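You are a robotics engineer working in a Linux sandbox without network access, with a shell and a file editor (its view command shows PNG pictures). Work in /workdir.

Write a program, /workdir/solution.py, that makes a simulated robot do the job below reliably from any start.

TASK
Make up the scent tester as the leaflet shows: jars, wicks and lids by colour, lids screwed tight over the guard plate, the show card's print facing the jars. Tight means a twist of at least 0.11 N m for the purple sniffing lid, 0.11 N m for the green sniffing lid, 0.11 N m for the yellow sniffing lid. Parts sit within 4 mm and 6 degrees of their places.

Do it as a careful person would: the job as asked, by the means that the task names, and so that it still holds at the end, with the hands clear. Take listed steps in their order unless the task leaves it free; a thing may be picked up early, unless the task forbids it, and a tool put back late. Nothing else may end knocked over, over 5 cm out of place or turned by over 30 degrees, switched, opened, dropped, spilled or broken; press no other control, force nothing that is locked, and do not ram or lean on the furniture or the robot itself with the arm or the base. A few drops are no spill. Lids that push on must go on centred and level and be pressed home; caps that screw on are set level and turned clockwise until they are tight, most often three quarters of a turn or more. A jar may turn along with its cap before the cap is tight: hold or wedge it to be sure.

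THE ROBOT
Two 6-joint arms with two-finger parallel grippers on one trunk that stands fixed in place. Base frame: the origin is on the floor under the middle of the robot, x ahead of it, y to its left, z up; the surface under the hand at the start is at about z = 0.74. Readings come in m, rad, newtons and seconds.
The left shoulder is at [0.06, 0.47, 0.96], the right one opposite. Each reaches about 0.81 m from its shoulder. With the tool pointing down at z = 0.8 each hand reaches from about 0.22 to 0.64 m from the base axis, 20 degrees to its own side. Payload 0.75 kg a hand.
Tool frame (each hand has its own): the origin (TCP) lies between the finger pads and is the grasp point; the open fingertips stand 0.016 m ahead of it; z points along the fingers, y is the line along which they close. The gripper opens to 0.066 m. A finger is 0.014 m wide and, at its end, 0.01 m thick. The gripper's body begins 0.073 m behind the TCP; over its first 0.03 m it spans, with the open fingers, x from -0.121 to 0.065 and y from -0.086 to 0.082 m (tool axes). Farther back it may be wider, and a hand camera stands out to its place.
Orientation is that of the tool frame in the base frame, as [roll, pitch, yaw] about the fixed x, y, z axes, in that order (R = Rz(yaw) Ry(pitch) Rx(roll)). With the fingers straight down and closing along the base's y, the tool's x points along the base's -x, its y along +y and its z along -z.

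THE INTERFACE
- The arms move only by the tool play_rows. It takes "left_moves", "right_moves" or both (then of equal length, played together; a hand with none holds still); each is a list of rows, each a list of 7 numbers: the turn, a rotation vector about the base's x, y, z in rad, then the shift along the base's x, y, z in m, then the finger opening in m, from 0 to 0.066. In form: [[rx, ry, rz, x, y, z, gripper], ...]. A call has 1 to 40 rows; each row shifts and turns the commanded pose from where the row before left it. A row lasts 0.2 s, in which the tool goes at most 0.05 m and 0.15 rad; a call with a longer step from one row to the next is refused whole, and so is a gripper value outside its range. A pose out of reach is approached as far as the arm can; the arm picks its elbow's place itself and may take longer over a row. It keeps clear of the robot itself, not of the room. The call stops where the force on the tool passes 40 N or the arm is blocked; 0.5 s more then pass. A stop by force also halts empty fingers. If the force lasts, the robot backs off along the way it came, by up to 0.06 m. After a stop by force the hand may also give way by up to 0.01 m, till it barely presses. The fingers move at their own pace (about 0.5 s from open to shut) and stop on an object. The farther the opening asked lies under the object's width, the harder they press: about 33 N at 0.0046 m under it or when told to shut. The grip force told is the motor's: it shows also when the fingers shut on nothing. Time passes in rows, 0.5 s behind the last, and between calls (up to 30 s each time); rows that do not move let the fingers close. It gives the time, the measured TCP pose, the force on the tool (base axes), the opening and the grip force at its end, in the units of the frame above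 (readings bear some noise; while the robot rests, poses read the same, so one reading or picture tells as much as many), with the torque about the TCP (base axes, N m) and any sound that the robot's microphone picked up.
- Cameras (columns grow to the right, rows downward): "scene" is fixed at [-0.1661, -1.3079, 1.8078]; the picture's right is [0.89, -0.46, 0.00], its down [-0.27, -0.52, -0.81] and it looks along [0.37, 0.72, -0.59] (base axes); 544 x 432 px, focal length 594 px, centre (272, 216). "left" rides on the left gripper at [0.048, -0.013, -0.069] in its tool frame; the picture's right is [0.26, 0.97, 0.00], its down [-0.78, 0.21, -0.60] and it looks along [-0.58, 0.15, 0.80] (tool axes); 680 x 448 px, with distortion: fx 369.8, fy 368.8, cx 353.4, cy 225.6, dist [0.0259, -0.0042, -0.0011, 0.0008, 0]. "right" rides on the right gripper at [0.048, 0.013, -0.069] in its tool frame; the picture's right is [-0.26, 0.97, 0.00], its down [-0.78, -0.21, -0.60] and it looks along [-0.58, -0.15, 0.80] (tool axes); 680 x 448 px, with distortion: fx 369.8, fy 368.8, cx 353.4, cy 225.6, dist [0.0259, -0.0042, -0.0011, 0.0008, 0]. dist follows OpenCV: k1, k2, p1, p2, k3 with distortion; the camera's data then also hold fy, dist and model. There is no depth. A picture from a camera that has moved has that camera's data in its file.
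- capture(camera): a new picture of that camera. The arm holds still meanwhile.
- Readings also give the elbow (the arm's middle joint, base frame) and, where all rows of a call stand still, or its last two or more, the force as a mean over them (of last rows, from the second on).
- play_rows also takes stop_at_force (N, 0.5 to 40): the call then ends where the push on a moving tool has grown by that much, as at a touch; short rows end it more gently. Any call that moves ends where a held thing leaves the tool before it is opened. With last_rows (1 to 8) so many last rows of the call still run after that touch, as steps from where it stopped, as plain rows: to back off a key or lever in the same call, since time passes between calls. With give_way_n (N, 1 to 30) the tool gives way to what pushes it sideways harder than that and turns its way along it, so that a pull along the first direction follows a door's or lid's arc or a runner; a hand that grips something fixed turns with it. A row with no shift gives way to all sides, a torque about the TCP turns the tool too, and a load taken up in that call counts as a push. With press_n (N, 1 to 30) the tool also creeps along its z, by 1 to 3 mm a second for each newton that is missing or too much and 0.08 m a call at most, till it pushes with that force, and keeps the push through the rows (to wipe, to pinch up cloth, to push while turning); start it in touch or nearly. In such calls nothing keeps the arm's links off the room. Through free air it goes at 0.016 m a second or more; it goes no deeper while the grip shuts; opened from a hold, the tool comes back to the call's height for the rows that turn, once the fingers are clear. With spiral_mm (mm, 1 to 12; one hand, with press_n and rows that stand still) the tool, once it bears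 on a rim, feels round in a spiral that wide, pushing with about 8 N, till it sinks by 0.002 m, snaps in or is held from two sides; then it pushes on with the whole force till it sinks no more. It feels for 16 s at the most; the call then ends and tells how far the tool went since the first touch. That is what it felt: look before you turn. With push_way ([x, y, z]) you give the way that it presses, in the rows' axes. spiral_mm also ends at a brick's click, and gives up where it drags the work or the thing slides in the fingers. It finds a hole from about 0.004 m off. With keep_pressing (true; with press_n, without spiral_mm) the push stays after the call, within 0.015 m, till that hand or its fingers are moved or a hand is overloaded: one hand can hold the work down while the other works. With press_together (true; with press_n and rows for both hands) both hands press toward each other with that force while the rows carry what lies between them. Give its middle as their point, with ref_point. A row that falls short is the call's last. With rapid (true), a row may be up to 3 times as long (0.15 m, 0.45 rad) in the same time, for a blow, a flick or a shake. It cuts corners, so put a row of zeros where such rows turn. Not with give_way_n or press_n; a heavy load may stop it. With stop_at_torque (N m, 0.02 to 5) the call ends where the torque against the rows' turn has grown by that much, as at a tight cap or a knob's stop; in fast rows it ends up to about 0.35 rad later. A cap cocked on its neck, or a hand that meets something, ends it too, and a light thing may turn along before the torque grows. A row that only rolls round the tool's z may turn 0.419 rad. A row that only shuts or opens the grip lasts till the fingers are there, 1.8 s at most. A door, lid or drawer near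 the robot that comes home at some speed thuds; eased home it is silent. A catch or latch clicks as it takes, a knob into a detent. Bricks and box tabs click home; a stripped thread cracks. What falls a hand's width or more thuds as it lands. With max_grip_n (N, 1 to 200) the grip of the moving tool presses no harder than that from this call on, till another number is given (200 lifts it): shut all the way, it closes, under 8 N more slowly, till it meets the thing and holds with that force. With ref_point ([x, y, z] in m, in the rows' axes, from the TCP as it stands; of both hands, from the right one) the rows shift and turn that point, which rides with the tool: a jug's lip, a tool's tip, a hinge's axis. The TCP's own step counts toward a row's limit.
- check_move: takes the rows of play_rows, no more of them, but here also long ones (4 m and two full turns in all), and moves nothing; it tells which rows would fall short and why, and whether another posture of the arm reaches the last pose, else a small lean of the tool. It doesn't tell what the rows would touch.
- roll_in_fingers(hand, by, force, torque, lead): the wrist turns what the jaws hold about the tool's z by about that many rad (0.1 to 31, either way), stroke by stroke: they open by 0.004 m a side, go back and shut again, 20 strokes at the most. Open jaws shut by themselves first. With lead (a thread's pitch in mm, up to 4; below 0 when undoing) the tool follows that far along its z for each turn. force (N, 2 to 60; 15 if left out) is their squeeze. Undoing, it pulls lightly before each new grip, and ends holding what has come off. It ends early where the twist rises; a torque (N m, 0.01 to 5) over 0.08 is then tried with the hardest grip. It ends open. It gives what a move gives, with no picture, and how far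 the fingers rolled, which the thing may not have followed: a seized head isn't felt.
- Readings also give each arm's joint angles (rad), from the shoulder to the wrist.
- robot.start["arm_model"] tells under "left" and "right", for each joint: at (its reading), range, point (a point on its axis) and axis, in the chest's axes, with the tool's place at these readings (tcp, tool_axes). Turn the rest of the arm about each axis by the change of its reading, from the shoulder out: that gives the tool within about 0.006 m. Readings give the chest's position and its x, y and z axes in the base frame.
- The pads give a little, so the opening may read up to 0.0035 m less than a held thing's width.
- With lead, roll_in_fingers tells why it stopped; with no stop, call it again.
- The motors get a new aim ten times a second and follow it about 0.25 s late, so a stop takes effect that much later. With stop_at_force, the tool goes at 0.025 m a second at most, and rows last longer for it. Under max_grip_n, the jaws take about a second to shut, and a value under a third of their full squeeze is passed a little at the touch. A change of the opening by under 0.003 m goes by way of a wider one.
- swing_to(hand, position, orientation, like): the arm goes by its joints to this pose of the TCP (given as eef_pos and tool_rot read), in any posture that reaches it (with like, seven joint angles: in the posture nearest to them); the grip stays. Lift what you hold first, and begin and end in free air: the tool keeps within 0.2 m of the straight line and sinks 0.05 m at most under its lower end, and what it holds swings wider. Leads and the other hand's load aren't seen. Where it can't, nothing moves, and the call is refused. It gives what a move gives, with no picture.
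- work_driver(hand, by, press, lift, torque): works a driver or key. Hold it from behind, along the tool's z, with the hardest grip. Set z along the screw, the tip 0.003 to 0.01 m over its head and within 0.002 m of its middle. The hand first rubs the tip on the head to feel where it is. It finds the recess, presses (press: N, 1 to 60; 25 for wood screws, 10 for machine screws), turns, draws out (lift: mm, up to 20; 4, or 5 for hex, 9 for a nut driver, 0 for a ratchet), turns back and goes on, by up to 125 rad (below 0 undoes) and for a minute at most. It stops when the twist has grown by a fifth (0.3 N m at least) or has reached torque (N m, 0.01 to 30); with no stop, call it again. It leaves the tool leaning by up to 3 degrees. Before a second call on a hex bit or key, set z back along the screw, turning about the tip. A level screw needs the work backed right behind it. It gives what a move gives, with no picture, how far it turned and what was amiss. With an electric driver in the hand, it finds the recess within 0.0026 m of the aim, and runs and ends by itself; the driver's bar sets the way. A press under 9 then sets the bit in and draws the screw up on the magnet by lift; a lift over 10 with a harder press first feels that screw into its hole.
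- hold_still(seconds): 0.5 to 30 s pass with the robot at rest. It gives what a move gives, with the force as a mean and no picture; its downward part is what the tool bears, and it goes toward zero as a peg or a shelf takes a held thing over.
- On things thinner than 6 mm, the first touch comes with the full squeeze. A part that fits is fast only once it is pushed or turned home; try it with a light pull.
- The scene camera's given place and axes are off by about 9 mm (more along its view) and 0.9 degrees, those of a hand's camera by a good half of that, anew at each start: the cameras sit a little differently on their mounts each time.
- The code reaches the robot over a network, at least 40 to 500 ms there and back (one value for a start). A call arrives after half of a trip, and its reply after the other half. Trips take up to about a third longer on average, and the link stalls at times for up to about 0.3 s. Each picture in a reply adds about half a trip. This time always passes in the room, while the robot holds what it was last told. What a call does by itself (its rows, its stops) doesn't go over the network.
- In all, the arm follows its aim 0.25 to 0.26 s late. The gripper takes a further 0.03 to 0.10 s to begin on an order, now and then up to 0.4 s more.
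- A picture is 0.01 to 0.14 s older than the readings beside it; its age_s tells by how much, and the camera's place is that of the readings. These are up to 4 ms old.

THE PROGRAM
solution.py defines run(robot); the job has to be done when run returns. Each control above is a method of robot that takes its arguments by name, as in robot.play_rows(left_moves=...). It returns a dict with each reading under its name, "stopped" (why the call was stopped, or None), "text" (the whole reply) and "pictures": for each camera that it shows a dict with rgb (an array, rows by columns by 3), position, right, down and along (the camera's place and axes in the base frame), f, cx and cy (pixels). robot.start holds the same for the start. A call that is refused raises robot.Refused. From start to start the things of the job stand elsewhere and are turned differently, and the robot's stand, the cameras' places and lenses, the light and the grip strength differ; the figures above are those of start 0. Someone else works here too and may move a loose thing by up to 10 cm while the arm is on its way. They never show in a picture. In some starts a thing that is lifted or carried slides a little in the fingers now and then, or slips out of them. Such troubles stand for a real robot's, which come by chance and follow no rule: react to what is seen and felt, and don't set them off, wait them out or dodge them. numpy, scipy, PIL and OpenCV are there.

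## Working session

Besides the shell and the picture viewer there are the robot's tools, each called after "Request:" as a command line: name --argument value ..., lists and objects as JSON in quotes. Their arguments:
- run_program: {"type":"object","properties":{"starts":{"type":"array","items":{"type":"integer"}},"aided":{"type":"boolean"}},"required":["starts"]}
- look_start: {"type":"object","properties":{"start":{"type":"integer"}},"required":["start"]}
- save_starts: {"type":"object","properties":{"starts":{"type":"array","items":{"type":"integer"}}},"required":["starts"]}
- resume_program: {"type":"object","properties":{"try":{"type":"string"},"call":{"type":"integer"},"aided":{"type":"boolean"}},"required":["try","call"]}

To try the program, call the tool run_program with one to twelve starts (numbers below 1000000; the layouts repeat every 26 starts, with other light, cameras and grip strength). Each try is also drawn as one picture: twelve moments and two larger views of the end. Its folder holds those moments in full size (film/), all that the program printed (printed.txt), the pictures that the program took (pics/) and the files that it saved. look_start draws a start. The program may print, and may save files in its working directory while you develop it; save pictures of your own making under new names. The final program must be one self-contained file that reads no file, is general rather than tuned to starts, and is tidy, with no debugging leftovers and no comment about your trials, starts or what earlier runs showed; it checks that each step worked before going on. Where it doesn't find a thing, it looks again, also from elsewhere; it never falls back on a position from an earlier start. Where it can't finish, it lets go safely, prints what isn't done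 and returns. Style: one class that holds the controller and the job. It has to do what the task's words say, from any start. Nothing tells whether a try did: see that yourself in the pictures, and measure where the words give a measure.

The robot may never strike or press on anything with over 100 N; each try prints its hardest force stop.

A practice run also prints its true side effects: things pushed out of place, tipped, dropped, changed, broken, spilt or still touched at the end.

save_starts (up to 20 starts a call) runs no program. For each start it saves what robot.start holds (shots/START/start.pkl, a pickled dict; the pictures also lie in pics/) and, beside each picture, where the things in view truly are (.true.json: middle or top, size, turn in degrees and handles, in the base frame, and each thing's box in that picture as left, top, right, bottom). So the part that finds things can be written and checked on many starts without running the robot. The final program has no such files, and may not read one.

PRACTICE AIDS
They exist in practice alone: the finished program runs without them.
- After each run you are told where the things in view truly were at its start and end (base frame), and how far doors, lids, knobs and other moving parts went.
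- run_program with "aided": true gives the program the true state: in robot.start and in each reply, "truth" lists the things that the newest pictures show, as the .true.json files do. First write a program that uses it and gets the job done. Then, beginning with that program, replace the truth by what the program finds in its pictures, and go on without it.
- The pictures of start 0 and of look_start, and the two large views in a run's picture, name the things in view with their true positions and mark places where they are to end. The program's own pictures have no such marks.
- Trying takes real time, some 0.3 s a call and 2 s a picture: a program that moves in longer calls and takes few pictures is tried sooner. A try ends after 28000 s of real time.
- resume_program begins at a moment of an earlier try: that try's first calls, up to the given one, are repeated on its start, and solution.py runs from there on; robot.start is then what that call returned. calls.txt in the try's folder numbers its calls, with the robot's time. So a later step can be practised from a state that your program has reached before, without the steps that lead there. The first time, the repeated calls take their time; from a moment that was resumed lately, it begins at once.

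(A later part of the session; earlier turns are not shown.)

```bash
cd /workdir/dev; cat src/e_seeing.py src/f_calib.py
```

```text
    # ------------------------------------------------------------ seeing

    def look(self, hand):
        """A picture by a hand's camera, with its colours sorted and the robot masked out."""
        picture = self.robot.capture(camera=hand)["pictures"][hand]
        view = Record(hand=hand, raw=picture["rgb"], joints=self.arms[hand].joints, distortion=picture["dist"],
                      focal=np.array([picture["f"], picture["fy"]]), centre=np.array([picture["cx"], picture["cy"]]) - 0.5)
        self.develop(view)
        return view

    def develop(self, view):
        arm = self.arms[view.hand]
        tool = self.tool(view.hand, view.joints)
        view.camera = tool @ arm.mount
        view.rgb = view.raw * (170 / arm.white).astype(np.float32)
        view.maps = colour_maps(view.rgb)
        solids = [(tool, corners) for corners in finger_corners(arm.opening)]
        other = OTHER[view.hand]
        solids += [(self.tool(other), corners) for corners in finger_corners(self.arms[other].opening) + body_corners()]
        hidden = silhouette(view, solids, 6)
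        if not self.calibrated:
            dark = cv2.morphologyEx((view.raw.max(2) < 42).astype(np.uint8), cv2.MORPH_OPEN, np.ones((9, 9)))
            hidden |= cv2.dilate(dark, np.ones((11, 11))) > 0
        view.open = np.pad(~hidden[4:-4, 4:-4], 4).astype(np.float32)

    def others(self, ignored):
        return [thing for thing in self.things.values() if thing.pose is not None and thing is not ignored]

    def bystanders(self, thing):
        return [other for other in self.others(thing) if other.kind != "neighbour"]

    def holder_of(self, thing):
        return next((hand for hand, arm in self.arms.items() if arm.held is thing), None)

    def loose_parts(self):
        return [part for part in self.parts if part.pose is not None and part.seat is None and not self.holder_of(part)]

    def visible_edges(self, thing, pose, view):
        """Indices of the edge samples that the view should show, and which of them lie before their own colour."""
        edges = thing.shape.edges
        eye = (inv(pose) @ view.camera)[:3, 3]
        sight = eye - edges.point
        index = np.flatnonzero(((sight * edges.front).sum(1) > 0) & ((sight * edges.back).sum(1) < 0))
        index = index[sample(view.open, pixels_of(view, pose, edges.point[index])) > 0.9]
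        sight = sight[index] / norm(sight[index], axis=1, keepdims=True)
        across = np.cross(sight, edges.tangent[index])
        across *= np.sign((across * edges.inward[index]).sum(1, keepdims=True)) / (norm(across, axis=1, keepdims=True) + 1e-9)
        beside = edges.point[index] - 1.5 * MM * across
        hidden, faint = np.zeros((2, len(index)), bool)
        for other in [thing] + self.bystanders(thing):
            local = np.eye(4) if other is thing else inv(other.pose) @ pose
            start, points = apply(local, [eye])[0], apply(local, beside)
            alike, solid = edges.colour[index] == other.colour, np.ones(len(index), bool)
            if other.kind == "jar" and thing.kind == "wick":
                inner = apply(local, edges.point[index])
                mouth = inner + (start - inner) * (JAR_TOP * MM - inner[:, 2:]) / (start[2] - inner[:, 2:])
                solid = norm(mouth[:, :2], axis=1) > (JAR_BORE - 0.5) * MM
            for number, piece in enumerate(other.shape.pieces):
                middle = piece.corners.mean(0) - start
                near = norm(np.cross(sight @ local[:3, :3].T, middle), axis=1) < norm(piece.half) + 0.002
                near &= (edges.piece[index] != number) if other is thing else True
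                for flags, rows, limit in ((hidden, near & solid, 0.985), (hidden if other is thing else faint, near & alike, 9.0)):
                    if rows.any():
                        flags[rows] |= pierces(start, points[rows], piece, limit)
        return index[~hidden], faint[~hidden]

    def fit(self, thing, views, start, spread, pivot=None, reaches=(14, 8, 4, 2.5, 2)):
        """Lays a thing's edges on those in the views. spread: how far it may turn and shift about pivot.

        Gives the pose, the number of edge samples that were met and expected, and the share of the two."""
        pivot = footing(start) if pivot is None else pivot
        edges, inner, step = thing.shape.edges, inv(pivot) @ start, np.zeros(6)
        for reach in reaches:
            pose, traces, expected = pivot @ motion(step) @ inner, [], 0
            for view in views:
                index, faint = self.visible_edges(thing, pose, view)
                if reach > 4 and (~faint).sum() >= 12:
                    index, faint = index[~faint], faint[~faint]
                expected += len(index) - 0.4 * faint.sum()
                if len(index):
                    local = inv(view.camera) @ pose
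                    found, normals, good = trace_edges(
                        view, apply(local, edges.point[index]), edges.tangent[index] @ local[:3, :3].T,
                        edges.inward[index] @ local[:3, :3].T, np.where(faint, "plain", edges.colour[index]), reach)
                    traces.append((view, apply(inner, edges.point[index[good]]), found[good], normals[good], index[good]))
            if not traces:
                return Record(pose=start, share=0.0, met=0, expected=0)
            for scale in (reach / 2, reach / 4, reach / 6, reach / 6):
                misses, slopes = [], []
                for view, points, found, normals, _ in traces:
                    local, moved = inv(view.camera) @ pivot, apply(motion(step), points)
                    seen = apply(local, moved)
                    misses.append(((found - project(view, seen)) * normals).sum(1))
                    pull = normals * view.focal / seen[:, 2:]
                    pull = np.c_[pull, -(pull * seen[:, :2]).sum(1) / seen[:, 2]] @ local[:3, :3]
                    slopes.append(np.c_[np.cross(moved - step[3:], pull), pull])
                miss, slope = np.concatenate(misses), np.vstack(slopes)
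                weighted = slope.T / (1 + (miss / scale) ** 2) / max(1.0, scale) ** 2
                information = weighted @ slope + np.diag(spread ** -2.0)
                step = step + np.linalg.solve(information, weighted @ miss - step / spread ** 2)
        met = int((abs(miss) < 1.0).sum())
        return Record(pose=pivot @ motion(step) @ inner, share=met / max(expected, met), met=met, expected=expected,
                      doubt=np.sqrt(np.diag(inv(information))), miss=miss, traces=traces)

    def evidence(self, thing, view, colour):
        """+1 where the view shows the colour, -1 where it doesn't, 0 where other things or the robot explain it."""
        shown = view.maps[colour] > 0
        unknown = np.zeros_like(shown)
        for other in self.bystanders(thing):
            covered = silhouette(view, [(other.pose, piece.corners) for piece in other.shape.pieces], 2)
            alike = other.colour == colour or {other.colour, colour} == {"pale", "grey"} or other.kind == "leaflet"
            unknown |= covered if alike else covered & ~shown
            if other.kind == "base" and colour in COLOURS:
                unknown |= silhouette(view, [(other.pose, ring(28, 10, BASE_TOP, middle=(POCKET_X[colour], -53)))], 2)
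        return cv2.blur(np.where(unknown, 0, np.where(shown, 1, -1)).astype(np.float32) * view.open, (3, 3))

    def candidates(self, thing, views, rest, low, high, count=3):
        """Likely poses of a thing that stands as rest says, with x, y and yaw between low and high."""
        form = thing.shape
        maps = [{colour: self.evidence(thing, view, colour) for colour, _, _ in form.fill} for view in views]

        def score(places, fill):
            poses, total = shift(places[:, 0], places[:, 1], TABLE) @ turn("z", places[:, 2]) @ rest, 0.0
            for view, shown in zip(views, maps):
                merit = sum(weight * sample(shown[colour], pixels_of(view, poses, points)).mean(1) for colour, weight, points in fill)
                if form.face is not None:
                    merit *= ((view.camera[:3, 3] - poses[:, :3, 3]) * (poses[:, :3, :3] @ form.face)).sum(1) > 0
                total += merit
            return total
        span = high[2] - low[2]
        yaws = low[2] + np.linspace(0, span, int(span * max(norm(piece.half) for piece in form.pieces) / 0.014) + 1, endpoint=False)
        x, y = grid(np.arange(low[0], high[0], form.cell), np.arange(low[1], high[1], form.cell))
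        colour, _, points = form.fill[0]
        heart = apply(rest, points).mean(0) * (0, 0, 1) + np.stack(grid((-0.6, 0.6), (-0.6, 0.6), [0]), -1) * (
            0.04 if thing.kind == "plate" else form.cell)
        glimpsed = sum(sample(shown[colour], pixels_of(view, shift(x, y, TABLE), heart)).max(1) > 0.5
                       for view, shown in zip(views, maps)) > 0
        if not glimpsed.any():
            return []
        places = np.array([np.c_[x[glimpsed], y[glimpsed], np.full(glimpsed.sum(), yaw)] for yaw in yaws])
        sparse = [(colour, weight, points[::1 + len(points) // 9]) for colour, weight, points in form.fill]
        scores = np.concatenate([score(row, sparse) for row in places])
        places, results = places.reshape(-1, 3), []
        for _ in range(count + 2):
            place = places[scores.argmax()]
            turned = abs((places[:, 2] - place[2] + span / 2) % span - span / 2)
            scores[(norm(places[:, :2] - place[:2], axis=1) < 0.02) & (turned < 0.5)] = -np.inf
            for size in (0.6, 0.5, 0.3, 0.15):
                trials = place + np.stack(grid(*[(0, -size, size)] * 3), -1) * (form.cell, form.cell, span / len(yaws))
                merits = score(trials, form.fill)
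                place = trials[merits.argmax()]
            if all(norm((place - other) * (1, 1, 0.05)) > 0.005 for _, other in results):
                results.append((merits.max(), place))
        return [shift(*place[:2], TABLE) @ turn("z", place[2]) @ rest
                for merit, place in sorted(results, key=lambda result: -result[0])[:count] if merit > 0.2]

    def put(self, thing, pose):
        """Notes where a thing is, and with it, whatever goes along."""
        thing.pose, hand = pose, self.holder_of(thing)
        if hand:
            self.arms[hand].grip = inv(self.tool(hand)) @ pose
        elif thing is self.base:
            for part in self.parts:
                if part.seat is not None:
                    part.pose = None if pose is None else pose @ part.seat
        elif thing.seat is not None:
            thing.seat = None if pose is None else inv(self.base.pose) @ pose
        elif thing.kind == "card" and pose is not None:
            self.things["holder"].pose = footing(pose, TABLE)

    def locate(self, thing, views, low=(0.29, -0.55), high=(0.8, 0.45)):
        """Seeks a thing on the table in these views; tells whether it was found."""
        fits, holder, best = [], self.things["holder"].pose, None
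        for number, rest in enumerate(thing.rests):
            yaws = (0, 2 * np.pi / (1 if number else thing.shape.symmetry))
            for pose in self.candidates(thing, views, rest, (*low, yaws[0]), (*high, yaws[1])):
                self.put(thing, pose)
                fits.append(self.fit(thing, views, pose, IN_HOLDER if thing.kind == "card" else ON_TABLE))
            best = best_of(fits)
            if best and best.share > 0.7 and best.met > 20:
                break
        found = best is not None and best.share > (0.35 if len(views) > 1 else 0.7) and best.met > 20
        self.things["holder"].pose = holder
        self.put(thing, best.pose if found else None)
        self.unsurveyed |= not found
        return found

    def locate_leaflet(self, views):
        """Finds the line of the leaflet's foot at the back of the table, and then its place along that line."""
        leaflet = self.things["leaflet"]
        poses = self.candidates(leaflet, views, np.eye(4), (0.6, -0.3, -1.8), (0.9, 0.2, -1.35), 5)
        best = line = best_of([self.fit(leaflet, views, pose, ON_TABLE) for pose in poses])
        for along in sorted(np.arange(-0.27, 0.28, 0.015), key=abs) if line else ():
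            if best.share < 0.85:
                best = best_of([best, self.fit(leaflet, views, line.pose @ shift(along), ON_TABLE, reaches=(14, 6, 2.5))])
        leaflet.pose = best.pose if best and best.share > 0.35 else None

    def survey_poses(self, hand, attempt):
        side, mount = SIDE[hand], self.arms[hand].mount
        aside = about((0.45, 0, 0), turn("z", (0, 0.35, -0.35)[attempt]))
        for (x, y), azimuth, tilt in (((0.44, 0.06), -0.6, 0.1), ((0.43, 0.27), -0.1, -0.1), ((0.6, 0.1), -0.8, 0.15),
                                      ((0.6, 0.26), 0.5, 0.15)):
            yield aside @ aimed(mount, pointing_down(azimuth * side, tilt), (x, y * side - 0.04, TABLE), 0.38)

    def survey(self):
        """Looks over the table, from one place after another, till everything that stands on it is found."""
        leaflet = self.things["leaflet"]
        sought = [self.base] + [part for kind in ("card", "jar", "lid", "wick", "plate") for part in self.parts if part.kind == kind]
        sought = [thing for thing in sought if thing.seat is None and not self.holder_of(thing)]
        for attempt in range(3):
            views = []
            for hand in HANDS:
                if not self.arms[hand].held:
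                    self.park(OTHER[hand])
                    for pose in self.survey_poses(hand, attempt):
                        self.travel(hand, pose)
                        views.append(self.look(hand))
            for thing in sought:
                if thing.pose is not None:
                    fit = self.fit(thing, views, thing.pose, IN_HOLDER if thing.kind == "card" else ON_TABLE)
                    self.put(thing, fit.pose if fit.share > 0.35 or fit.expected < 20 else None)
            for thing in sought:
                if thing.pose is None:
                    self.locate(thing, views)
                if leaflet.pose is None and thing.kind == "card":
                    self.locate_leaflet(views)
            if all(thing.pose is not None for thing in sought + [leaflet]):
                break
        self.unsurveyed = False
        for hand in HANDS:
            side, zone = SIDE[hand], self.things[hand + " neighbour"]
            reaches = [(apply(part.pose, part.shape.corners)[:, 1] * side).max() + 0.05 for part in self.loose_parts()]
            reach = max(reaches + [0.3 if zone.pose is None else zone.pose[1, 3] * side])
            zone.pose = shift(0.55, reach * side, TABLE) @ np.diag([1, side, 1, 1])
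        self.map_table(views)

    def map_table(self, views):
        """Notes points of this work place that lie well inside the table's edges."""
        right, left = (self.things[hand + " neighbour"].pose[1, 3] for hand in HANDS[::-1])
        cells = np.stack(np.broadcast_arrays(np.arange(0.2, 0.8, 0.005)[:, None], np.arange(right, left, 0.005), TABLE), -1)
        bare = sum(sample(view.open * (view.maps["table"] > 0), pixels_of(view, np.eye(4), cells)) for view in views) > 0.9
        inner = cv2.erode(bare.astype(np.uint8), np.ones((9, 9)), borderValue=0) > 0
        self.table_top = np.vstack([self.table_top, cells[inner, :2]])

    def watch(self, view):
        """Makes sure that the loose parts close to the camera are still at their places."""
        for part in self.loose_parts():
            colour, _, points = part.shape.fill[0]
            pixels = pixels_of(view, part.pose, points)
            bare = sample(view.open * (view.maps[colour] == 0), pixels).mean()
            if part.kind != "card" and bare > 0.7 and norm(part.pose[:3, 3] - view.camera[:3, 3]) < 0.3:
                if sample(self.evidence(part, view, colour), pixels).mean() < -0.7:
                    middle = part.pose[:2, 3]
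                    self.locate(part, [view], middle - 0.13, middle + 0.13)
                    raise RuntimeError(f"the {part.name} isn't where it was")

    def sight(self, thing, view, spread=NEAR):
        """Measures a thing anew from close by, where it should be."""
        if thing.shape.symmetry == ROUND and thing.pose[2, 2] > 0.9:
            spread = spread * (1, 1, 0.01, 1, 1, 1)
        fit = self.fit(thing, [view], footing(thing.pose, TABLE) if thing is self.base else thing.pose, spread)
        if fit.share > 0.5 and fit.expected >= 8:
            self.put(thing, fit.pose)
            return
        if fit.expected < (60 if thing is self.base else 8):
            return
        if not self.holder_of(thing):
            middle, thing.seat = thing.pose[:2, 3], None
            self.locate(thing, [view], middle - 0.13, middle + 0.13)
        raise RuntimeError(f"the {thing.name} isn't where it was")

    def second_view(self, hand):
        """A picture by a hand that looks on, placed by the base that it shows."""
        view = self.look(hand)
        fit = self.fit(self.base, [view], self.base.pose, OTHER_EYE)
        if fit.share > 0.5:
            view.camera = self.base.pose @ inv(fit.pose) @ view.camera
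        return view

    def measure_held(self, hand, views):
        """Finds how the held thing lies in the fingers. The first view is the hand's own, which tells best across them."""
        thing, pivot, fits = self.arms[hand].held, self.tool(hand) @ shift(z=PINCH), []
        for swing, x, z in [(0, 0, 0)] + list(product((0, -0.15, 0.15, -0.3, 0.3), (0, -0.005, 0.005), (0.002, 0.008))):
            start = pivot @ shift(x, 0, z) @ turn("y", swing) @ inv(pivot) @ thing.pose
            fits.append(self.fit(thing, views, start, IN_FINGERS, pivot))
            if fits[-1].share > 0.8 - 0.005 * len(fits):
                break
        best = best_of(fits)
        if best.share < 0.45:
            raise RuntimeError(f"the {thing.name} can't be made out in the fingers")
        if len(views) > 1:
            best = self.fit(thing, views[:1], best.pose, ACROSS_FINGERS, pivot)
        self.put(thing, best.pose)

    # ------------------------------------------------------------ calibrating

    def solve_calibration(self, sightings):
        """Fits each arm's camera mount, joint offsets and shoulder to what it saw of the base.

        Gives how far each sighting is from the fit, in units of its noise."""
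        base = self.base
        spread = np.r_[CALIBRATION_SPREAD, CALIBRATION_SPREAD, 0.05, 0.05, 0.3]
        first, values = footing(base.pose, TABLE), np.zeros(len(spread))

        def unpack(values, hand):
            own = values[..., 18 * HANDS.index(hand):][..., :18]
            return (self.arms[hand].given_mount @ motion(own[..., :6]), own[..., 6:12], shoulder(hand) @ motion(own[..., 12:]),
                    first @ shift(values[..., 36], values[..., 37]) @ turn("z", values[..., 38]))
        for sweep in range(12):
            trials, misses = values + np.vstack([0 * spread, 1e-6 * np.eye(len(spread))]), []
            for hand, joints, seen in sightings:
                mount, offsets, root, place = unpack(trials, hand)
                misses.append(as_step(inv(place) @ root @ forward(hand, joints + offsets) @ mount @ seen) / SIGHTING_NOISE)
            misses = np.stack(misses, 1)
            sizes = norm(misses[0], axis=1)
            misses = (misses / np.hypot(1, sizes / 4 * (sweep > 3))[:, None]).reshape(len(trials), -1)
            slope = (misses[1:] - misses[0]) / 1e-6
            values -= np.linalg.solve(slope @ slope.T + np.diag(spread ** -2.0), slope @ misses[0] + values / spread ** 2)
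        for hand, arm in self.arms.items():
            arm.mount, arm.offsets, arm.root, base.pose = unpack(values, hand)
        return sizes

    def see_base(self, hand, whites):
        """Measures the base in a new picture, however badly the arm is calibrated. Gives a sighting, or None."""
        arm, base = self.arms[hand], self.base
        view = self.look(hand)
        if not whites:
            brightness = view.raw.min(2)
            arm.white = np.median(view.raw[brightness >= np.percentile(brightness, 97)], 0)
            self.develop(view)

        def refine(pose):
            for reaches in ((20, 14, 10, 6), (10, 6, 4, 2.5, 2)):
                fit = self.fit(base, [view], pose, UNCALIBRATED, reaches=reaches)
                pose = fit.pose
            return fit
        fits = [refine(base.pose)] if whites else []
        if not fits or fits[0].share < 0.8:
            fits += map(refine, self.candidates(base, [view], np.eye(4), (0.3, -0.35, 0), (0.68, 0.3, 2 * np.pi)))
        best = best_of(fits)
        if best is None or best.share < 0.68 or best.met < 200:
            return None
        pixels = pixels_of(view, best.pose, probes("pale", 1, range(-80, 81, 20), (22, 32, 42), [BASE_TOP])[2])
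        whites += list(sample(view.raw, pixels)[sample(view.open, pixels) > 0.9])
        arm.white = np.median(whites, 0) if whites else arm.white
        if base.pose is None:
            base.pose = best.pose
        return hand, view.joints, inv(view.camera) @ best.pose

    def viewpoints(self, hand, target, distances):
        """Tool poses, well within an arm's reach, from which its camera looks at a target."""
        azimuth, tilt, roll, distance = grid(np.linspace(-1.3, 1.3, 9), np.linspace(-0.5, 0.5, 6), np.linspace(-0.4, 0.4, 5), distances)
        orientations = turn("z", azimuth_from(hand, target) + azimuth) @ turn("x", roll) @ pointing_down(0, tilt)
        tools = aimed(self.arms[hand].mount, orientations, target, distance)
        joints = self.joints_for(hand, tools)
        return tools[(joint_margin(joints) > 0.08) & (abs(joints[:, 3]) < 1.1)]

    def calibrate_arm(self, hand, attempt, sightings):
        """Adds an arm's sightings of the base, from well above everything; tells whether they all agree."""
        arm, overviews = self.arms[hand], list(self.survey_poses(hand, attempt))
        whites, visited, count, sizes = [], [arm.joints], 0, np.zeros(1)
        while count < 8 and len(visited) < 16 and sizes.max() < 25:
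            if self.base.pose is not None:
                tools = self.viewpoints(hand, self.base.pose[:3, 3] + 0.02 * UP, (0.2, 0.25, 0.3))
                tools = tools[(tools[:, 2, 3] > 0.895) & (tools[:, 0, 3] < 0.5)]
                novelty = norm((self.joints_for(hand, tools)[:, None] - visited) * (2, 1.5, 1, 1, 1, 0.7), axis=2).min(1)
                self.travel(hand, tools[novelty.argmax() if count else novelty.argsort()[len(tools) // 4]])
            elif overviews:
                self.travel(hand, overviews.pop(0))
            else:
                break
            visited.append(arm.joints)
            sighting = self.see_base(hand, whites)
            if sighting:
                sightings.append(sighting)
                sizes, count = self.solve_calibration(sightings), count + 1
        return count >= 6 and (sizes > 8).sum() <= 2 and sizes.max() < 25

    def calibrate(self):
        """Finds out where the tools and cameras of both arms truly are; each attempt looks from other places."""
        attempt, sightings, self.base.pose = self.attempts % 3, [], None
        self.attempts += 1
        for hand in HANDS:
            self.anchor(hand)
        for hand in HANDS[::-1 if attempt == 1 else 1]:
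            self.park(OTHER[hand])
            if not self.calibrate_arm(hand, attempt, sightings):
                raise RuntimeError(f"the {hand} arm's sightings of the base don't agree")
        self.calibrated = True
```

```bash
cd /workdir/dev; cat src/g_plan.py
```

```text
    # ------------------------------------------------------------ planning

    def hand_cloud(self, hand):
        return apply(self.tool(hand), hand_points(round(self.arms[hand].opening, 3))[:, :3])

    def moving_points(self, hand):
        arm = self.arms[hand]
        points = hand_points(round(max(arm.opening, arm.width), 3))
        if arm.held:
            form = arm.held.shape
            load = apply(arm.grip, np.vstack([form.corners[::1 + len(form.corners) // 40], form.edges.point[::12]]))
            points = np.vstack([points, np.c_[load, np.zeros(len(load))]])
        return points

    def gaps(self, tools, points, ignored, other_hand=None):
        """For each tool pose, the room between its points and the table, each thing and the other hand."""
        cloud, margin = apply(tools, points[:, :3]), 0.045
        obstacles = [(apply(thing.pose, thing.shape.corners), partial(clearance, pose=thing.pose, pieces=thing.shape.pieces))
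                     for thing in self.others(ignored)]
        if other_hand is not None:
            obstacles.append((other_hand, lambda near: cKDTree(other_hand).query(near)[0] - 0.012))
        gaps = np.full((len(tools), len(obstacles) + 1), margin - points[:, 3].max())
        gaps[:, 0] = (cloud[..., 2] - TABLE - points[:, 3]).min(1)
        lowest, highest = cloud.min(0), cloud.max(0)
        for column, (corners, distance) in enumerate(obstacles, 1):
            low, high = corners.min(0) - margin, corners.max(0) + margin
            some = np.flatnonzero(((highest > low) & (lowest < high)).all(1))
            rows, near = np.nonzero(((cloud[:, some] > low) & (cloud[:, some] < high)).all(2))
            if len(rows):
                np.minimum.at(gaps[:, column], rows, distance(cloud[rows, some[near]]) - points[some[near], 3])
        return gaps

    def strain(self, hand, tools):
        """How awkward tool poses are for an arm; infinite where it can't reach them."""
        joints = self.joints_for(hand, tools)
        margin = joint_margin(joints)
        return np.where(margin > 0, 0.12 / (abs(margin) + 0.04) + 0.12 * joints[..., 3] ** 2 + 0.06 * joints[..., 5] ** 2, np.inf)

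    def grasp_cost(self, hand, thing, tools, opening):
        """The cost of holding a thing with these tool poses, with the ways there and away."""
        cost = self.strain(hand, tools)
        for away in (backed_off(tools), shift(z=thing.guide + 1.5 * HOVER) @ tools):
            cost[joint_margin(self.joints_for(hand, away)) < -0.02] = np.inf
        rows = np.flatnonzero(np.isfinite(cost))
        for part in np.array_split(rows, len(rows) // 200 + 1) if len(rows) else []:
            gaps = np.minimum(*(self.gaps(backed_off(tools[part], back), hand_points(round(opening, 3)), thing)
                                for back in (0, 0.6 * BACK_OFF)))
            crowding = ((0.011 - gaps[:, 1:]).clip(0) / 0.006) ** 2
            cost[part] += np.where(gaps.min(1) > 0.5 * MM, crowding.sum(1), np.inf)
        return cost

    def holds(self, hand, thing):
        """The ways in which a hand can hold a thing: a row of tool poses for each family of grasps."""
        table = thing.grasps
        first = table.members[:, 0]
        return Record(hand=hand, tools=table.held[table.members], opening=table.opening[first], cost=table.cost[first], grasp=first)

    def present_hold(self, hand):
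        arm = self.arms[hand]
        return Record(hand=hand, tools=arm.held.shape.alike[None] @ inv(arm.grip), opening=np.array([arm.opening + 0.012]),
                      cost=np.zeros(1), grasp=[None])

    def picks(self, hand, thing):
        """The holds, each with its best grasp on the thing as it lies, and that one's cost."""
        table, holds = thing.grasps, self.holds(hand, thing)
        pose = shift(z=max(TABLE - apply(thing.pose, thing.shape.corners)[:, 2].min(), 0)) @ thing.pose
        cost = table.cost.copy()
        for opening in set(table.opening):
            rows = table.opening == opening
            cost[rows] += self.grasp_cost(hand, thing, pose @ table.pick[rows], opening)
        order = np.lexsort((cost, table.family))
        holds.grasp = order[np.unique(table.family[order], return_index=True)[1]]
        holds.cost = cost[holds.grasp]
        return holds

    def holding_costs(self, thing, pose, holds):
        """What each tool pose of the holds costs on the thing at a pose."""
        cost = np.full(holds.tools.shape[:2], np.inf)
        for opening in set(holds.opening):
            rows = (holds.opening == opening) & np.isfinite(holds.cost)
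            tools = pose @ holds.tools[rows].reshape(-1, 4, 4)
            cost[rows] = self.grasp_cost(holds.hand, thing, tools, opening).reshape(-1, cost.shape[1]) if rows.any() else 0
        return cost

    def placing_costs(self, thing, holds):
        """The same at a part's place, where the camera should see the base, and a lid needs room for a first twist."""
        goal = self.goal(thing)
        cost = self.holding_costs(thing, goal, holds)
        if thing.kind == "lid":
            cost += np.minimum(np.roll(cost, 2, 1), 5)
        cameras = shift(z=thing.guide + HOVER) @ goal @ holds.tools @ self.arms[holds.hand].mount
        x, y, z = np.moveaxis(apply(inv(cameras) @ self.base.pose, self.base.shape.edges.point[::8]), -1, 0)
        shown = ((abs(x) < 0.85 * z) & (y > -0.58 * z) & (y < -0.28 * z)).sum(-1)
        return cost + BLIND * (1 - shown / 25).clip(0)

    @staticmethod
    def cheapest(legs, price):
        """The plan that goes straight, with the hold that costs least once price is added."""
        costs, holds = min(((holds.cost + price(holds).min(1), holds) for holds in legs), key=lambda option: option[0].min())
        return Record(cost=costs.min(), hand=holds.hand, grasp=holds.grasp[costs.argmin()], stop=None, taker=None)

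    def free_places(self, thing):
        """Places on the table where a thing can be set down between two holds, and how cramped each is."""
        form = thing.shape
        x, y, yaw = grid(np.arange(0.3, 0.7, 0.025), np.arange(-0.4, 0.4, 0.025), np.arange(0, 2 * np.pi / form.symmetry, 0.53))
        poses = shift(x, y, TABLE) @ turn("z", yaw)
        sides = ConvexHull(np.vstack([self.table_top, apply(self.base.pose, self.base.shape.corners)[:, :2]])).equations
        beyond = apply(poses, form.corners[::1 + len(form.corners) // 40])[..., :2] @ sides[:, :2].T + sides[:, 2]
        poses = poses[beyond.max((1, 2)) < 0]
        points = apply(poses, form.edges.point[::4])
        room = np.min([clearance(points, other.pose, other.shape.pieces).min(1) for other in self.others(thing)], 0)
        return poses[room > 0.02], 20 * (0.045 - room[room > 0.02]).clip(0)

    def plan_by_table(self, thing, firsts, seconds, best):
        """Improves on the best plan, if it can, by a stop on the table between a first and a second hold."""
        stops, cramped = self.free_places(thing)
        least = cramped + DETOUR
        for legs in (firsts, seconds) if len(stops) else ():
            least = least + np.min([(holds.cost + self.strain(holds.hand, stops[:, None, None] @ holds.tools).min(2)).min(1)
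                                    for holds in legs], 0)
        for count, stop in enumerate(np.argsort(least)[:120]):
            if best.cost <= least[stop] + 0.05 * count:
                break
            plan, onward = (self.cheapest(legs, partial(self.holding_costs, thing, stops[stop])) for legs in (firsts, seconds))
            plan.cost, plan.stop = plan.cost + onward.cost + cramped[stop] + DETOUR, stops[stop]
            best = min(best, plan, key=lambda plan: plan.cost)
        return best

    def plan_by_air(self, thing, firsts, seconds, best):
        """Improves on the best plan, if it can, by passing the thing from one hand to the other."""
        x, y, yaw = grid((0.36, 0.42), (-0.06, 0, 0.06), np.arange(0, 2 * np.pi, np.pi / 6))
        stops, points = shift(x, y, TABLE + 0.1) @ turn("z", yaw), hand_points(OPEN)
        for giver in firsts:
            taker = next(holds for holds in seconds if holds.hand != giver.hand)
            giving, taking = (holds.cost + self.strain(holds.hand, stops[:, None] @ holds.tools[:, 0]) for holds in (giver, taker))
            costs = giving[:, :, None] + taking[:, None] + DETOUR
            apart = norm(giver.tools[:, None, 0, :3, 3] - taker.tools[:, 0, :3, 3], axis=2) > 0.1
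            totals = np.where(apart, costs.min(0), np.inf)
            for given, taken in zip(*np.unravel_index(totals.argsort(None)[:1500], totals.shape)):
                if totals[given, taken] >= best.cost:
                    break
                stop = stops[costs[:, given, taken].argmin()]
                ways = backed_off(stop @ taker.tools[taken, 0], np.array([[0], [BACK_OFF]]))
                room = self.gaps(ways, points, thing, apply(stop @ giver.tools[given, 0], points[:, :3])).min()
                if room > 0.008 and np.isfinite(self.grasp_cost(taker.hand, thing, ways[:1], OPEN)[0]):
                    best = Record(cost=totals[given, taken], hand=giver.hand, grasp=giver.grasp[given], stop=stop,
                                  taker=taker.grasp[taken])
        return best

    def plan(self, thing):
        """The hand and the grasp that take a part home, or to a stop on its way where it is grasped anew."""
        holder = self.holder_of(thing)
        firsts = [self.present_hold(holder)] if holder else [self.picks(hand, thing) for hand in HANDS]
        seconds = [self.holds(hand, thing) for hand in HANDS]
        for holds in seconds:
            holds.cost = holds.cost + self.placing_costs(thing, holds).min(1)
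        best = self.cheapest(firsts, partial(self.placing_costs, thing))
        best.cost += thing.misses ** 2 if holder else 0
        if best.cost > sum(min(holds.cost.min() for holds in legs) for legs in (firsts, seconds)) + DETOUR + 1:
            best = (self.plan_by_air if thing.kind == "card" else self.plan_by_table)(thing, firsts, seconds, best)
        if not np.isfinite(best.cost):
            self.unsurveyed = True
            raise RuntimeError(f"no way was found to take the {thing.name} to its place")
        return best

    def plan_stroke(self, lid):
        """The hand that best turns a lid, and its tool poses through one clockwise stroke, from the lid's foot."""
        options = []
        for hand, tilt in product(HANDS, TILTS[(TILTS >= 0) & (TILTS < 0.7)]):
            azimuths = azimuth_from(hand, lid.pose[:3, 3]) + np.arange(2.5, -2.55, -0.1)
            stroke = shift(z=(10.5 + 3 * np.sin(tilt)) * MM) @ pointing_down(azimuths, tilt) @ shift(z=-PINCH)
            cost = self.grasp_cost(hand, lid, shift(*(self.base.pose @ lid.home)[:3, 3]) @ stroke, 0.056)
            bounds = np.flatnonzero(np.diff(np.r_[0, cost < 1.6, 0])).reshape(-1, 2)
            options += [(40 / (end - start - 1) + (tilt / 0.45) ** 2 + cost[start:end].mean(), hand, stroke[start:end])
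                        for start, end in bounds if end - start > 5]
        if not options:
            raise RuntimeError(f"no hand has room to turn the {lid.name}")
        return min(options, key=lambda option: option[0])[1:]

    def plan_onlooker(self, hand, thing):
        """A tool pose from which a free hand sees the face of the thing that the other one holds, and what is under it."""
        target = thing.pose[:3, 3] + 0.015 * UP
        tools = self.viewpoints(hand, target, (0.24, 0.28, 0.32))
        tools = tools[self.gaps(tools, hand_points(OPEN), None, self.hand_cloud(OTHER[hand])).min(1) > 0.03]
        if not len(tools):
            raise RuntimeError(f"the {hand} hand has no room to look at the {thing.name}")
        sight = (tools @ self.arms[hand].mount)[:, :3, 3] - target
        distance = norm(sight, axis=1)
        facing = sight @ thing.pose[:3, :3] @ thing.shape.face / distance
        merit = np.minimum(abs(facing), 0.6) + 0.1 * (facing > 0) - abs(sight[:, 2] / distance - 0.65) - 1.5 * distance
        return tools[(merit - 0.1 * self.strain(hand, tools)).argmax()]
```

```bash
cd /workdir/dev; cat src/h_handle.py
```

```text
    # ------------------------------------------------------------ handling

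    def goal(self, part):
        """Where a part is let go."""
        return self.base.pose @ part.home @ shift(z=part.drop)

    def is_home(self, part):
        """Tells whether a part sits in its place; a lid may still have to be screwed down."""
        if part.seat is None:
            return False
        errors = difference(part.seat, part.home @ part.shape.alike)
        error = errors[abs(errors[:, 2]).argmin()]
        askew = norm(error[:2] if part.shape.symmetry == ROUND else error[:3])
        height = error[5] - np.clip(error[5], 0, part.drop if part.kind == "lid" else 0)
        return norm(error[3:5]) < 3.5 * MM and abs(height) < 3 * MM and (askew < 5.5 * DEG or part.kind == "wick")

    def take_hold(self, hand, thing, grip):
        arm = self.arms[hand]
        arm.held, arm.grip, arm.gripped = thing, grip, arm.opening
        thing.seat, thing.misses, thing.turned, thing.tight = None, 0, 0.0, False

    def grasp(self, hand, thing, grasp):
        """Goes to a thing, measuring it on the way, and shuts the fingers on it."""
        arm, table = self.arms[hand], thing.grasps
        pinch, planned = (0, 0, PINCH), thing.pose
        spread = OTHER_EYE if self.holder_of(thing) else IN_HOLDER if thing.kind == "card" else NEAR
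        arm.width = OPEN
        self.travel(hand, backed_off(thing.pose @ table.pick[grasp]))
        for distance in (0.022, 0.0):
            view = self.look(hand)
            self.sight(thing, view, spread)
            self.watch(view)
            if norm(difference(thing.pose, planned) * (1, 1, 1, 15, 15, 15)) > 0.15:
                raise RuntimeError(f"the {thing.name} has moved")
            arm.width = table.opening[grasp]
            goal = backed_off(thing.pose @ table.pick[grasp], distance)
            self.slide(hand, backed_off(goal, MM))
            self.settle(hand, goal, pinch, 1.2 * MM, 2 * MM + distance / 10, 3)
        self.fingers(hand, 0.0)
        if not -4.5 * MM < arm.opening - table.width[grasp] < 3 * MM or arm.opening < 0.5 * MM:
            raise RuntimeError(f"the fingers did not shut on the {thing.name}")
        self.take_hold(hand, thing, inv(table.held[grasp]))

    def lift(self, hand):
        """Lifts what the hand has taken hold of, and sees how it hangs."""
        self.slide(hand, shift(z=0.06 if self.arms[hand].held.kind == "card" else 0.035) @ self.tool(hand))
        self.measure_held(hand, [self.look(hand)])

    def pick(self, hand, thing, grasp):
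        self.park(OTHER[hand])
        self.grasp(hand, thing, grasp)
        self.lift(hand)

    def release(self, hand):
        """Lets go and draws back."""
        arm = self.arms[hand]
        self.relax(hand)
        arm.held = None
        self.fingers(hand, min(arm.opening + (0.009 if 0.005 < arm.opening < 0.012 else 0.016), OPEN))
        self.withdraw(hand)

    def withdraw(self, hand):
        tool = self.tool(hand)
        self.follow(hand, self.joints_for(hand, backed_off(tool, np.array([[0.008], [0.018], [0.033], [BACK_OFF]]))), 0.012)
        self.fingers(hand, OPEN)

    def set_down(self, hand, place=None):
        """Stands the held thing on the table, at the given place or else at a free one."""
        arm, thing, hold = self.arms[hand], self.arms[hand].held, self.present_hold(hand)
        places, cramped = self.free_places(thing)
        order = np.argsort(cramped + self.strain(hand, places[:, None] @ hold.tools[0]).min(1))
        for place in ([] if place is None else [place]) + list(places[order[:40]]):
            costs = self.holding_costs(thing, place, hold)[0]
            if np.isfinite(costs.min()):
                break
        else:
            raise RuntimeError(f"there is no room to set the {thing.name} down")
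        place = place @ thing.shape.alike[costs.argmin()]
        self.park(OTHER[hand])
        self.travel(hand, shift(z=0.03) @ place @ inv(arm.grip))
        view = self.look(hand)
        self.watch(view)
        self.measure_held(hand, [view])
        home = place @ inv(arm.grip)
        self.settle(hand, shift(z=1.5 * HOVER) @ home, arm.grip[:3, 3], 2 * MM)
        self.slide(hand, shift(z=-0.003) @ home, pace=0.005, free=False)
        self.release(hand)
        thing.pose = footing(thing.pose, TABLE)
        self.sight(thing, self.look(hand))

    def hand_over(self, hand, plan):
        """Passes the held thing to the other hand, which first has a look at it."""
        thing, taker = self.arms[hand].held, OTHER[hand]
        self.park(taker)
        self.travel(hand, plan.stop @ inv(self.arms[hand].grip))
        self.travel(taker, self.plan_onlooker(taker, thing))
        views = [self.look(hand), self.look(taker)]
        self.measure_held(hand, views)
        self.sight(thing, views[1], OTHER_EYE)
        self.grasp(taker, thing, plan.taker)
        self.release(hand)
        self.park(hand)
        self.measure_held(taker, [self.look(taker)])

    def line_up(self, hand, spin):
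        """Holds the thing just over its place, measuring both anew till they agree. Gives the tool's pose at home."""
        arm, thing = self.arms[hand], self.arms[hand].held
        for _ in range(4):
            views = [self.look(hand)]
            self.sight(self.base, views[0])
            if thing.kind == "card":
                views.append(self.second_view(OTHER[hand]))
            self.measure_held(hand, views)
            home = self.goal(thing) @ spin @ inv(arm.grip)
            above = shift(z=thing.guide + HOVER) @ home
            error = self.error(hand, above, arm.grip[:3, 3])
            self.settle(hand, above, arm.grip[:3, 3], (1.0 if thing.kind in ("jar", "wick") else 0.65) * MM, tries=5)
            if norm(error[3:5]) < 2 * MM and abs(error[5]) < 5 * MM and norm(error[:3]) < 1.5 * DEG:
                break
        return home

    def height_over(self, hand, home):
        return -self.error(hand, home, self.arms[hand].grip[:3, 3])[5]

    def jiggle(self, hand, home):
        """Circles the foot of a held thing that bears on a rim, while its aim goes a little deeper and toward home."""
        arm = self.arms[hand]
        x, y, _ = 1.5 * self.error(hand, home, arm.grip[:3, 3])[3:].clip(-2 * MM, 2 * MM)
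        change = self.joints_for(hand, shift(x, y, -MM) @ self.tool(hand)) - arm.joints
        share = np.linspace(0, 1, 21)[1:, None]
        swings = np.sin(2 * np.pi * (share * (2.5, 0, 0, 0, 2.5, 1.5) + (0, 0, 0, 0, 0.25, 0))) * JIGGLE
        self.play(hand, arm.aim + np.minimum(2 * share, 1) * change + np.sqrt(np.sin(np.pi * share).clip(0)) * swings, rest=1)

    def sink(self, hand, home, height, limit):
        """Lowers the held thing gently toward a height over home; tells whether it gets under limit."""
        self.slide(hand, shift(z=height) @ home, pace=0.005, free=False)
        for _ in range(3):
            if self.height_over(hand, home) > limit:
                self.jiggle(hand, home)
        return self.height_over(hand, home) <= limit

    def lower(self, hand, home):
        """Sinks the held thing into its place, and starts a lid on its thread; tells whether it got there."""
        thing = self.arms[hand].held
        if not self.sink(hand, home, thing.guide - 3.5 * MM, thing.guide - 2.2 * MM):
            return False
        if thing.kind == "lid":
            self.sink(hand, home, -MM, 3 * MM)
            turns = about(self.goal(thing)[:3, 3], turn("z", np.linspace(0, -0.5, 5)[1:]))
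            self.follow(hand, self.joints_for(hand, shift(z=-2 * MM) @ turns @ home), free=False)
            thing.turned = 0.5
            return True
        return (self.sink(hand, home, thing.guide - 8 * MM, thing.guide - 5 * MM) and self.sink(hand, home, -2 * MM, 4 * MM)
                and (self.height_over(hand, home) < 2 * MM or self.sink(hand, home, -6 * MM, 2.5 * MM)))

    def fit_in(self, hand):
        """Sets the held part in its place, lets go and checks that it sits there."""
        arm, thing = self.arms[hand], self.arms[hand].held
        spin = thing.shape.alike[self.placing_costs(thing, self.present_hold(hand)).argmin()]
        self.park(OTHER[hand])
        self.travel(hand, shift(z=thing.guide + 2.5 * HOVER) @ self.goal(thing) @ spin @ inv(arm.grip))
        if thing.kind == "card":
            self.travel(OTHER[hand], self.plan_onlooker(OTHER[hand], thing))
        thing.misses += 1
        home = self.line_up(hand, spin)
        if not self.lower(hand, home):
            self.slide(hand, shift(z=thing.guide + HOVER - self.height_over(hand, home)) @ self.tool(hand))
            raise RuntimeError(f"the {thing.name} won't go into its place")
        self.release(hand)
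        thing.seat = thing.home @ shift(z=thing.drop if thing.kind == "lid" else 0) @ spin
        self.check_seat(OTHER[hand] if thing.kind == "card" else hand, thing)

    def check_seat(self, hand, part, spread=RELEASED):
        """Makes sure that a part sits in its place. Of a lid, the height is measured as well."""
        self.put(self.base, self.base.pose)
        view, seat = self.look(hand), part.seat
        self.sight(self.base, view)
        if part.kind == "lid" or self.fit(part, [view], part.pose, SEATED).share < 0.75:
            self.sight(part, view, spread)
        if not self.is_home(part):
            raise RuntimeError(f"the {part.name} doesn't sit right")
        if part.kind != "lid":
            self.put(part, self.base.pose @ seat)

    # ------------------------------------------------------------ screwing

    def wrist_torque(self, hand):
        """The torque against a clockwise turn, as the last joint's motor feels it."""
        return -np.dot(self.reply[hand + "_moment"], self.tool(hand)[:3, 2])

    def along_thread(self, lid, stroke, way):
        """The tool poses of a stroke as the lid sinks (way 1) or rises (way -1) on its thread."""
        turned = np.clip(lid.turned + way * 0.1 * np.arange(len(stroke)), 0, 4 * np.pi)
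        x, y, z = self.goal(lid)[:3, 3]
        return shift(x, y, z - turned / (2 * np.pi) * THREAD_PITCH * MM) @ stroke[::way]

    def grip_lid(self, hand, lid, tool, force):
        arm = self.arms[hand]
        arm.width = 0.056
        if norm(self.error(hand, tool)[3:]) > 0.008:
            self.slide(hand, backed_off(tool, MM))
        self.settle(hand, tool, (0, 0, PINCH), 1.0 * MM, 1.5 * MM)
        self.fingers(hand, 0.0, force)
        if abs(arm.opening - lid.grasps.width[0]) > 3 * MM:
            raise RuntimeError(f"the fingers did not shut on the {lid.name}")

    def wind_back(self, hand, tools):
        """Lets go of a lid and goes back through the tool poses that have turned it."""
        self.relax(hand)
        self.fingers(hand, 0.056)
        if len(tools):
            self.follow(hand, self.joints_for(hand, shift(z=2 * MM) @ tools[::-1]))

    def screw(self, lid):
        """Turns a lid clockwise, stroke by stroke, till two fresh holds in a row meet the twist of a tight lid."""
        hand, stroke = self.plan_stroke(lid)
        firm = 0
        self.park(OTHER[hand])
        self.travel(hand, backed_off(shift(*lid.pose[:3, 3]) @ stroke[0], 0.03))
        while firm < 2 and lid.turned < 4 * 2 * np.pi:
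            self.check_seat(hand, lid, ON_THREAD)
            tools = self.along_thread(lid, stroke, 1)
            self.grip_lid(hand, lid, tools[0], LID_GRIP + np.clip(2 * (lid.turned - 4.5 * np.pi), 0, 12))
            done, met = 0, False
            while done < len(tools) - 1 and not met:
                part = tools[done + 1:done + (2 if firm and done < 6 else 4 if lid.turned > 3.5 * np.pi else 10)]
                self.follow(hand, self.joints_for(hand, shift(z=-MM) @ part), free=False)
                done, lid.turned, met = done + len(part), lid.turned + 0.1 * len(part), self.wrist_torque(hand) > TIGHT
            firm = firm + 1 if met else 0
            self.wind_back(hand, tools[:done if firm < 2 else 0])
        self.withdraw(hand)
        self.check_seat(hand, lid, ON_THREAD)
        lid.tight = firm == 2 and lid.seat[2, 3] < (THREAD_END + 2.5) * MM
        if not lid.tight:
            self.unscrew(lid)
            raise RuntimeError(f"the {lid.name} has not run down tight on its thread")

    def unscrew(self, lid):
        """Turns a lid back off its thread and lifts it, so that it can be set on anew."""
        hand, stroke = self.plan_stroke(lid)
        lid.turned = min(lid.turned, 4.5 * np.pi)
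        self.park(OTHER[hand])
        self.travel(hand, backed_off(shift(*lid.pose[:3, 3]) @ stroke[-1], 0.03))
        while True:
            self.sight(self.base, self.look(hand))
            tools = self.along_thread(lid, stroke, -1)
            self.grip_lid(hand, lid, tools[0], FULL_GRIP)
            self.follow(hand, self.joints_for(hand, shift(z=2 * MM) @ tools[1:]), free=False)
            lid.turned -= 0.1 * (len(tools) - 1)
            if lid.turned < -0.5:
                break
            self.wind_back(hand, tools[:-1])
        self.take_hold(hand, lid, inv(tools[-1]) @ self.goal(lid))
        self.lift(hand)

    # ------------------------------------------------------------ the job

    def is_done(self, part):
        return self.is_home(part) and (part.tight or part.kind != "lid")

    def advance(self, part):
        """Takes the next step toward a part's being done."""
        if self.unsurveyed or self.base.pose is None or part.pose is None:
            self.survey()
            if part.pose is None or self.base.pose is None:
                raise RuntimeError(f"the {(part if part.pose is None else self.base).name} is nowhere to be seen")
        elif self.is_home(part):
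            self.screw(part)
        elif part.turned and part.seat is not None and norm((part.seat - part.home)[:2, 3]) < 6 * MM:
            self.unscrew(part)
        else:
            plan = self.plan(part)
            if not self.holder_of(part):
                self.pick(plan.hand, part, plan.grasp)
            elif plan.stop is None:
                self.fit_in(plan.hand)
            elif plan.taker is None:
                self.set_down(plan.hand, plan.stop)
            else:
                self.hand_over(plan.hand, plan)

    def recover(self):
        """After a hitch: notes what has left the fingers, and gets the hands clear of the things."""
        for hand, arm in self.arms.items():
            if self.has_lost_hold(hand):
                arm.held.pose, arm.held, self.unsurveyed = None, None, True
            if arm.held and self.tool(hand)[2, 3] < 0.95:
                self.slide(hand, shift(z=0.03) @ self.tool(hand))
            elif not arm.held and self.tool(hand)[2, 3] < 0.95:
                self.release(hand)
            elif not arm.held and arm.width < OPEN:
                self.fingers(hand, OPEN)

    def persist(self, step, finished, patience):
        """Repeats a step till finished says so, recovering from so many hitches at most; tells whether it came to that."""
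        for _ in range(3 * patience):
            if finished() or patience == 0:
                break
            try:
                if self.shaken:
                    self.shaken = False
                    self.recover()
                step()
            except (RuntimeError, self.robot.Refused) as hitch:
                print(f"Hitch: {hitch}.")
                patience, self.shaken = patience - 1, True
        return finished()

    def retire(self, hand):
        if self.arms[hand].held:
            self.set_down(hand)
        self.park(hand)

    def run(self):
        ready = self.persist(self.calibrate, lambda: self.calibrated, 3)
        for part in self.parts:
            ready = ready and self.persist(partial(self.advance, part), partial(self.is_done, part), 10)
        for hand in HANDS:
            self.persist(partial(self.retire, hand), partial(self.is_parked, hand), 3)
        undone = [part.name for part in self.parts if not self.is_done(part)]
        print("Not done: " + ", ".join(undone) + "." if undone else "The scent tester is made up.")


def run(robot):
    ScentTester(robot).run()
```

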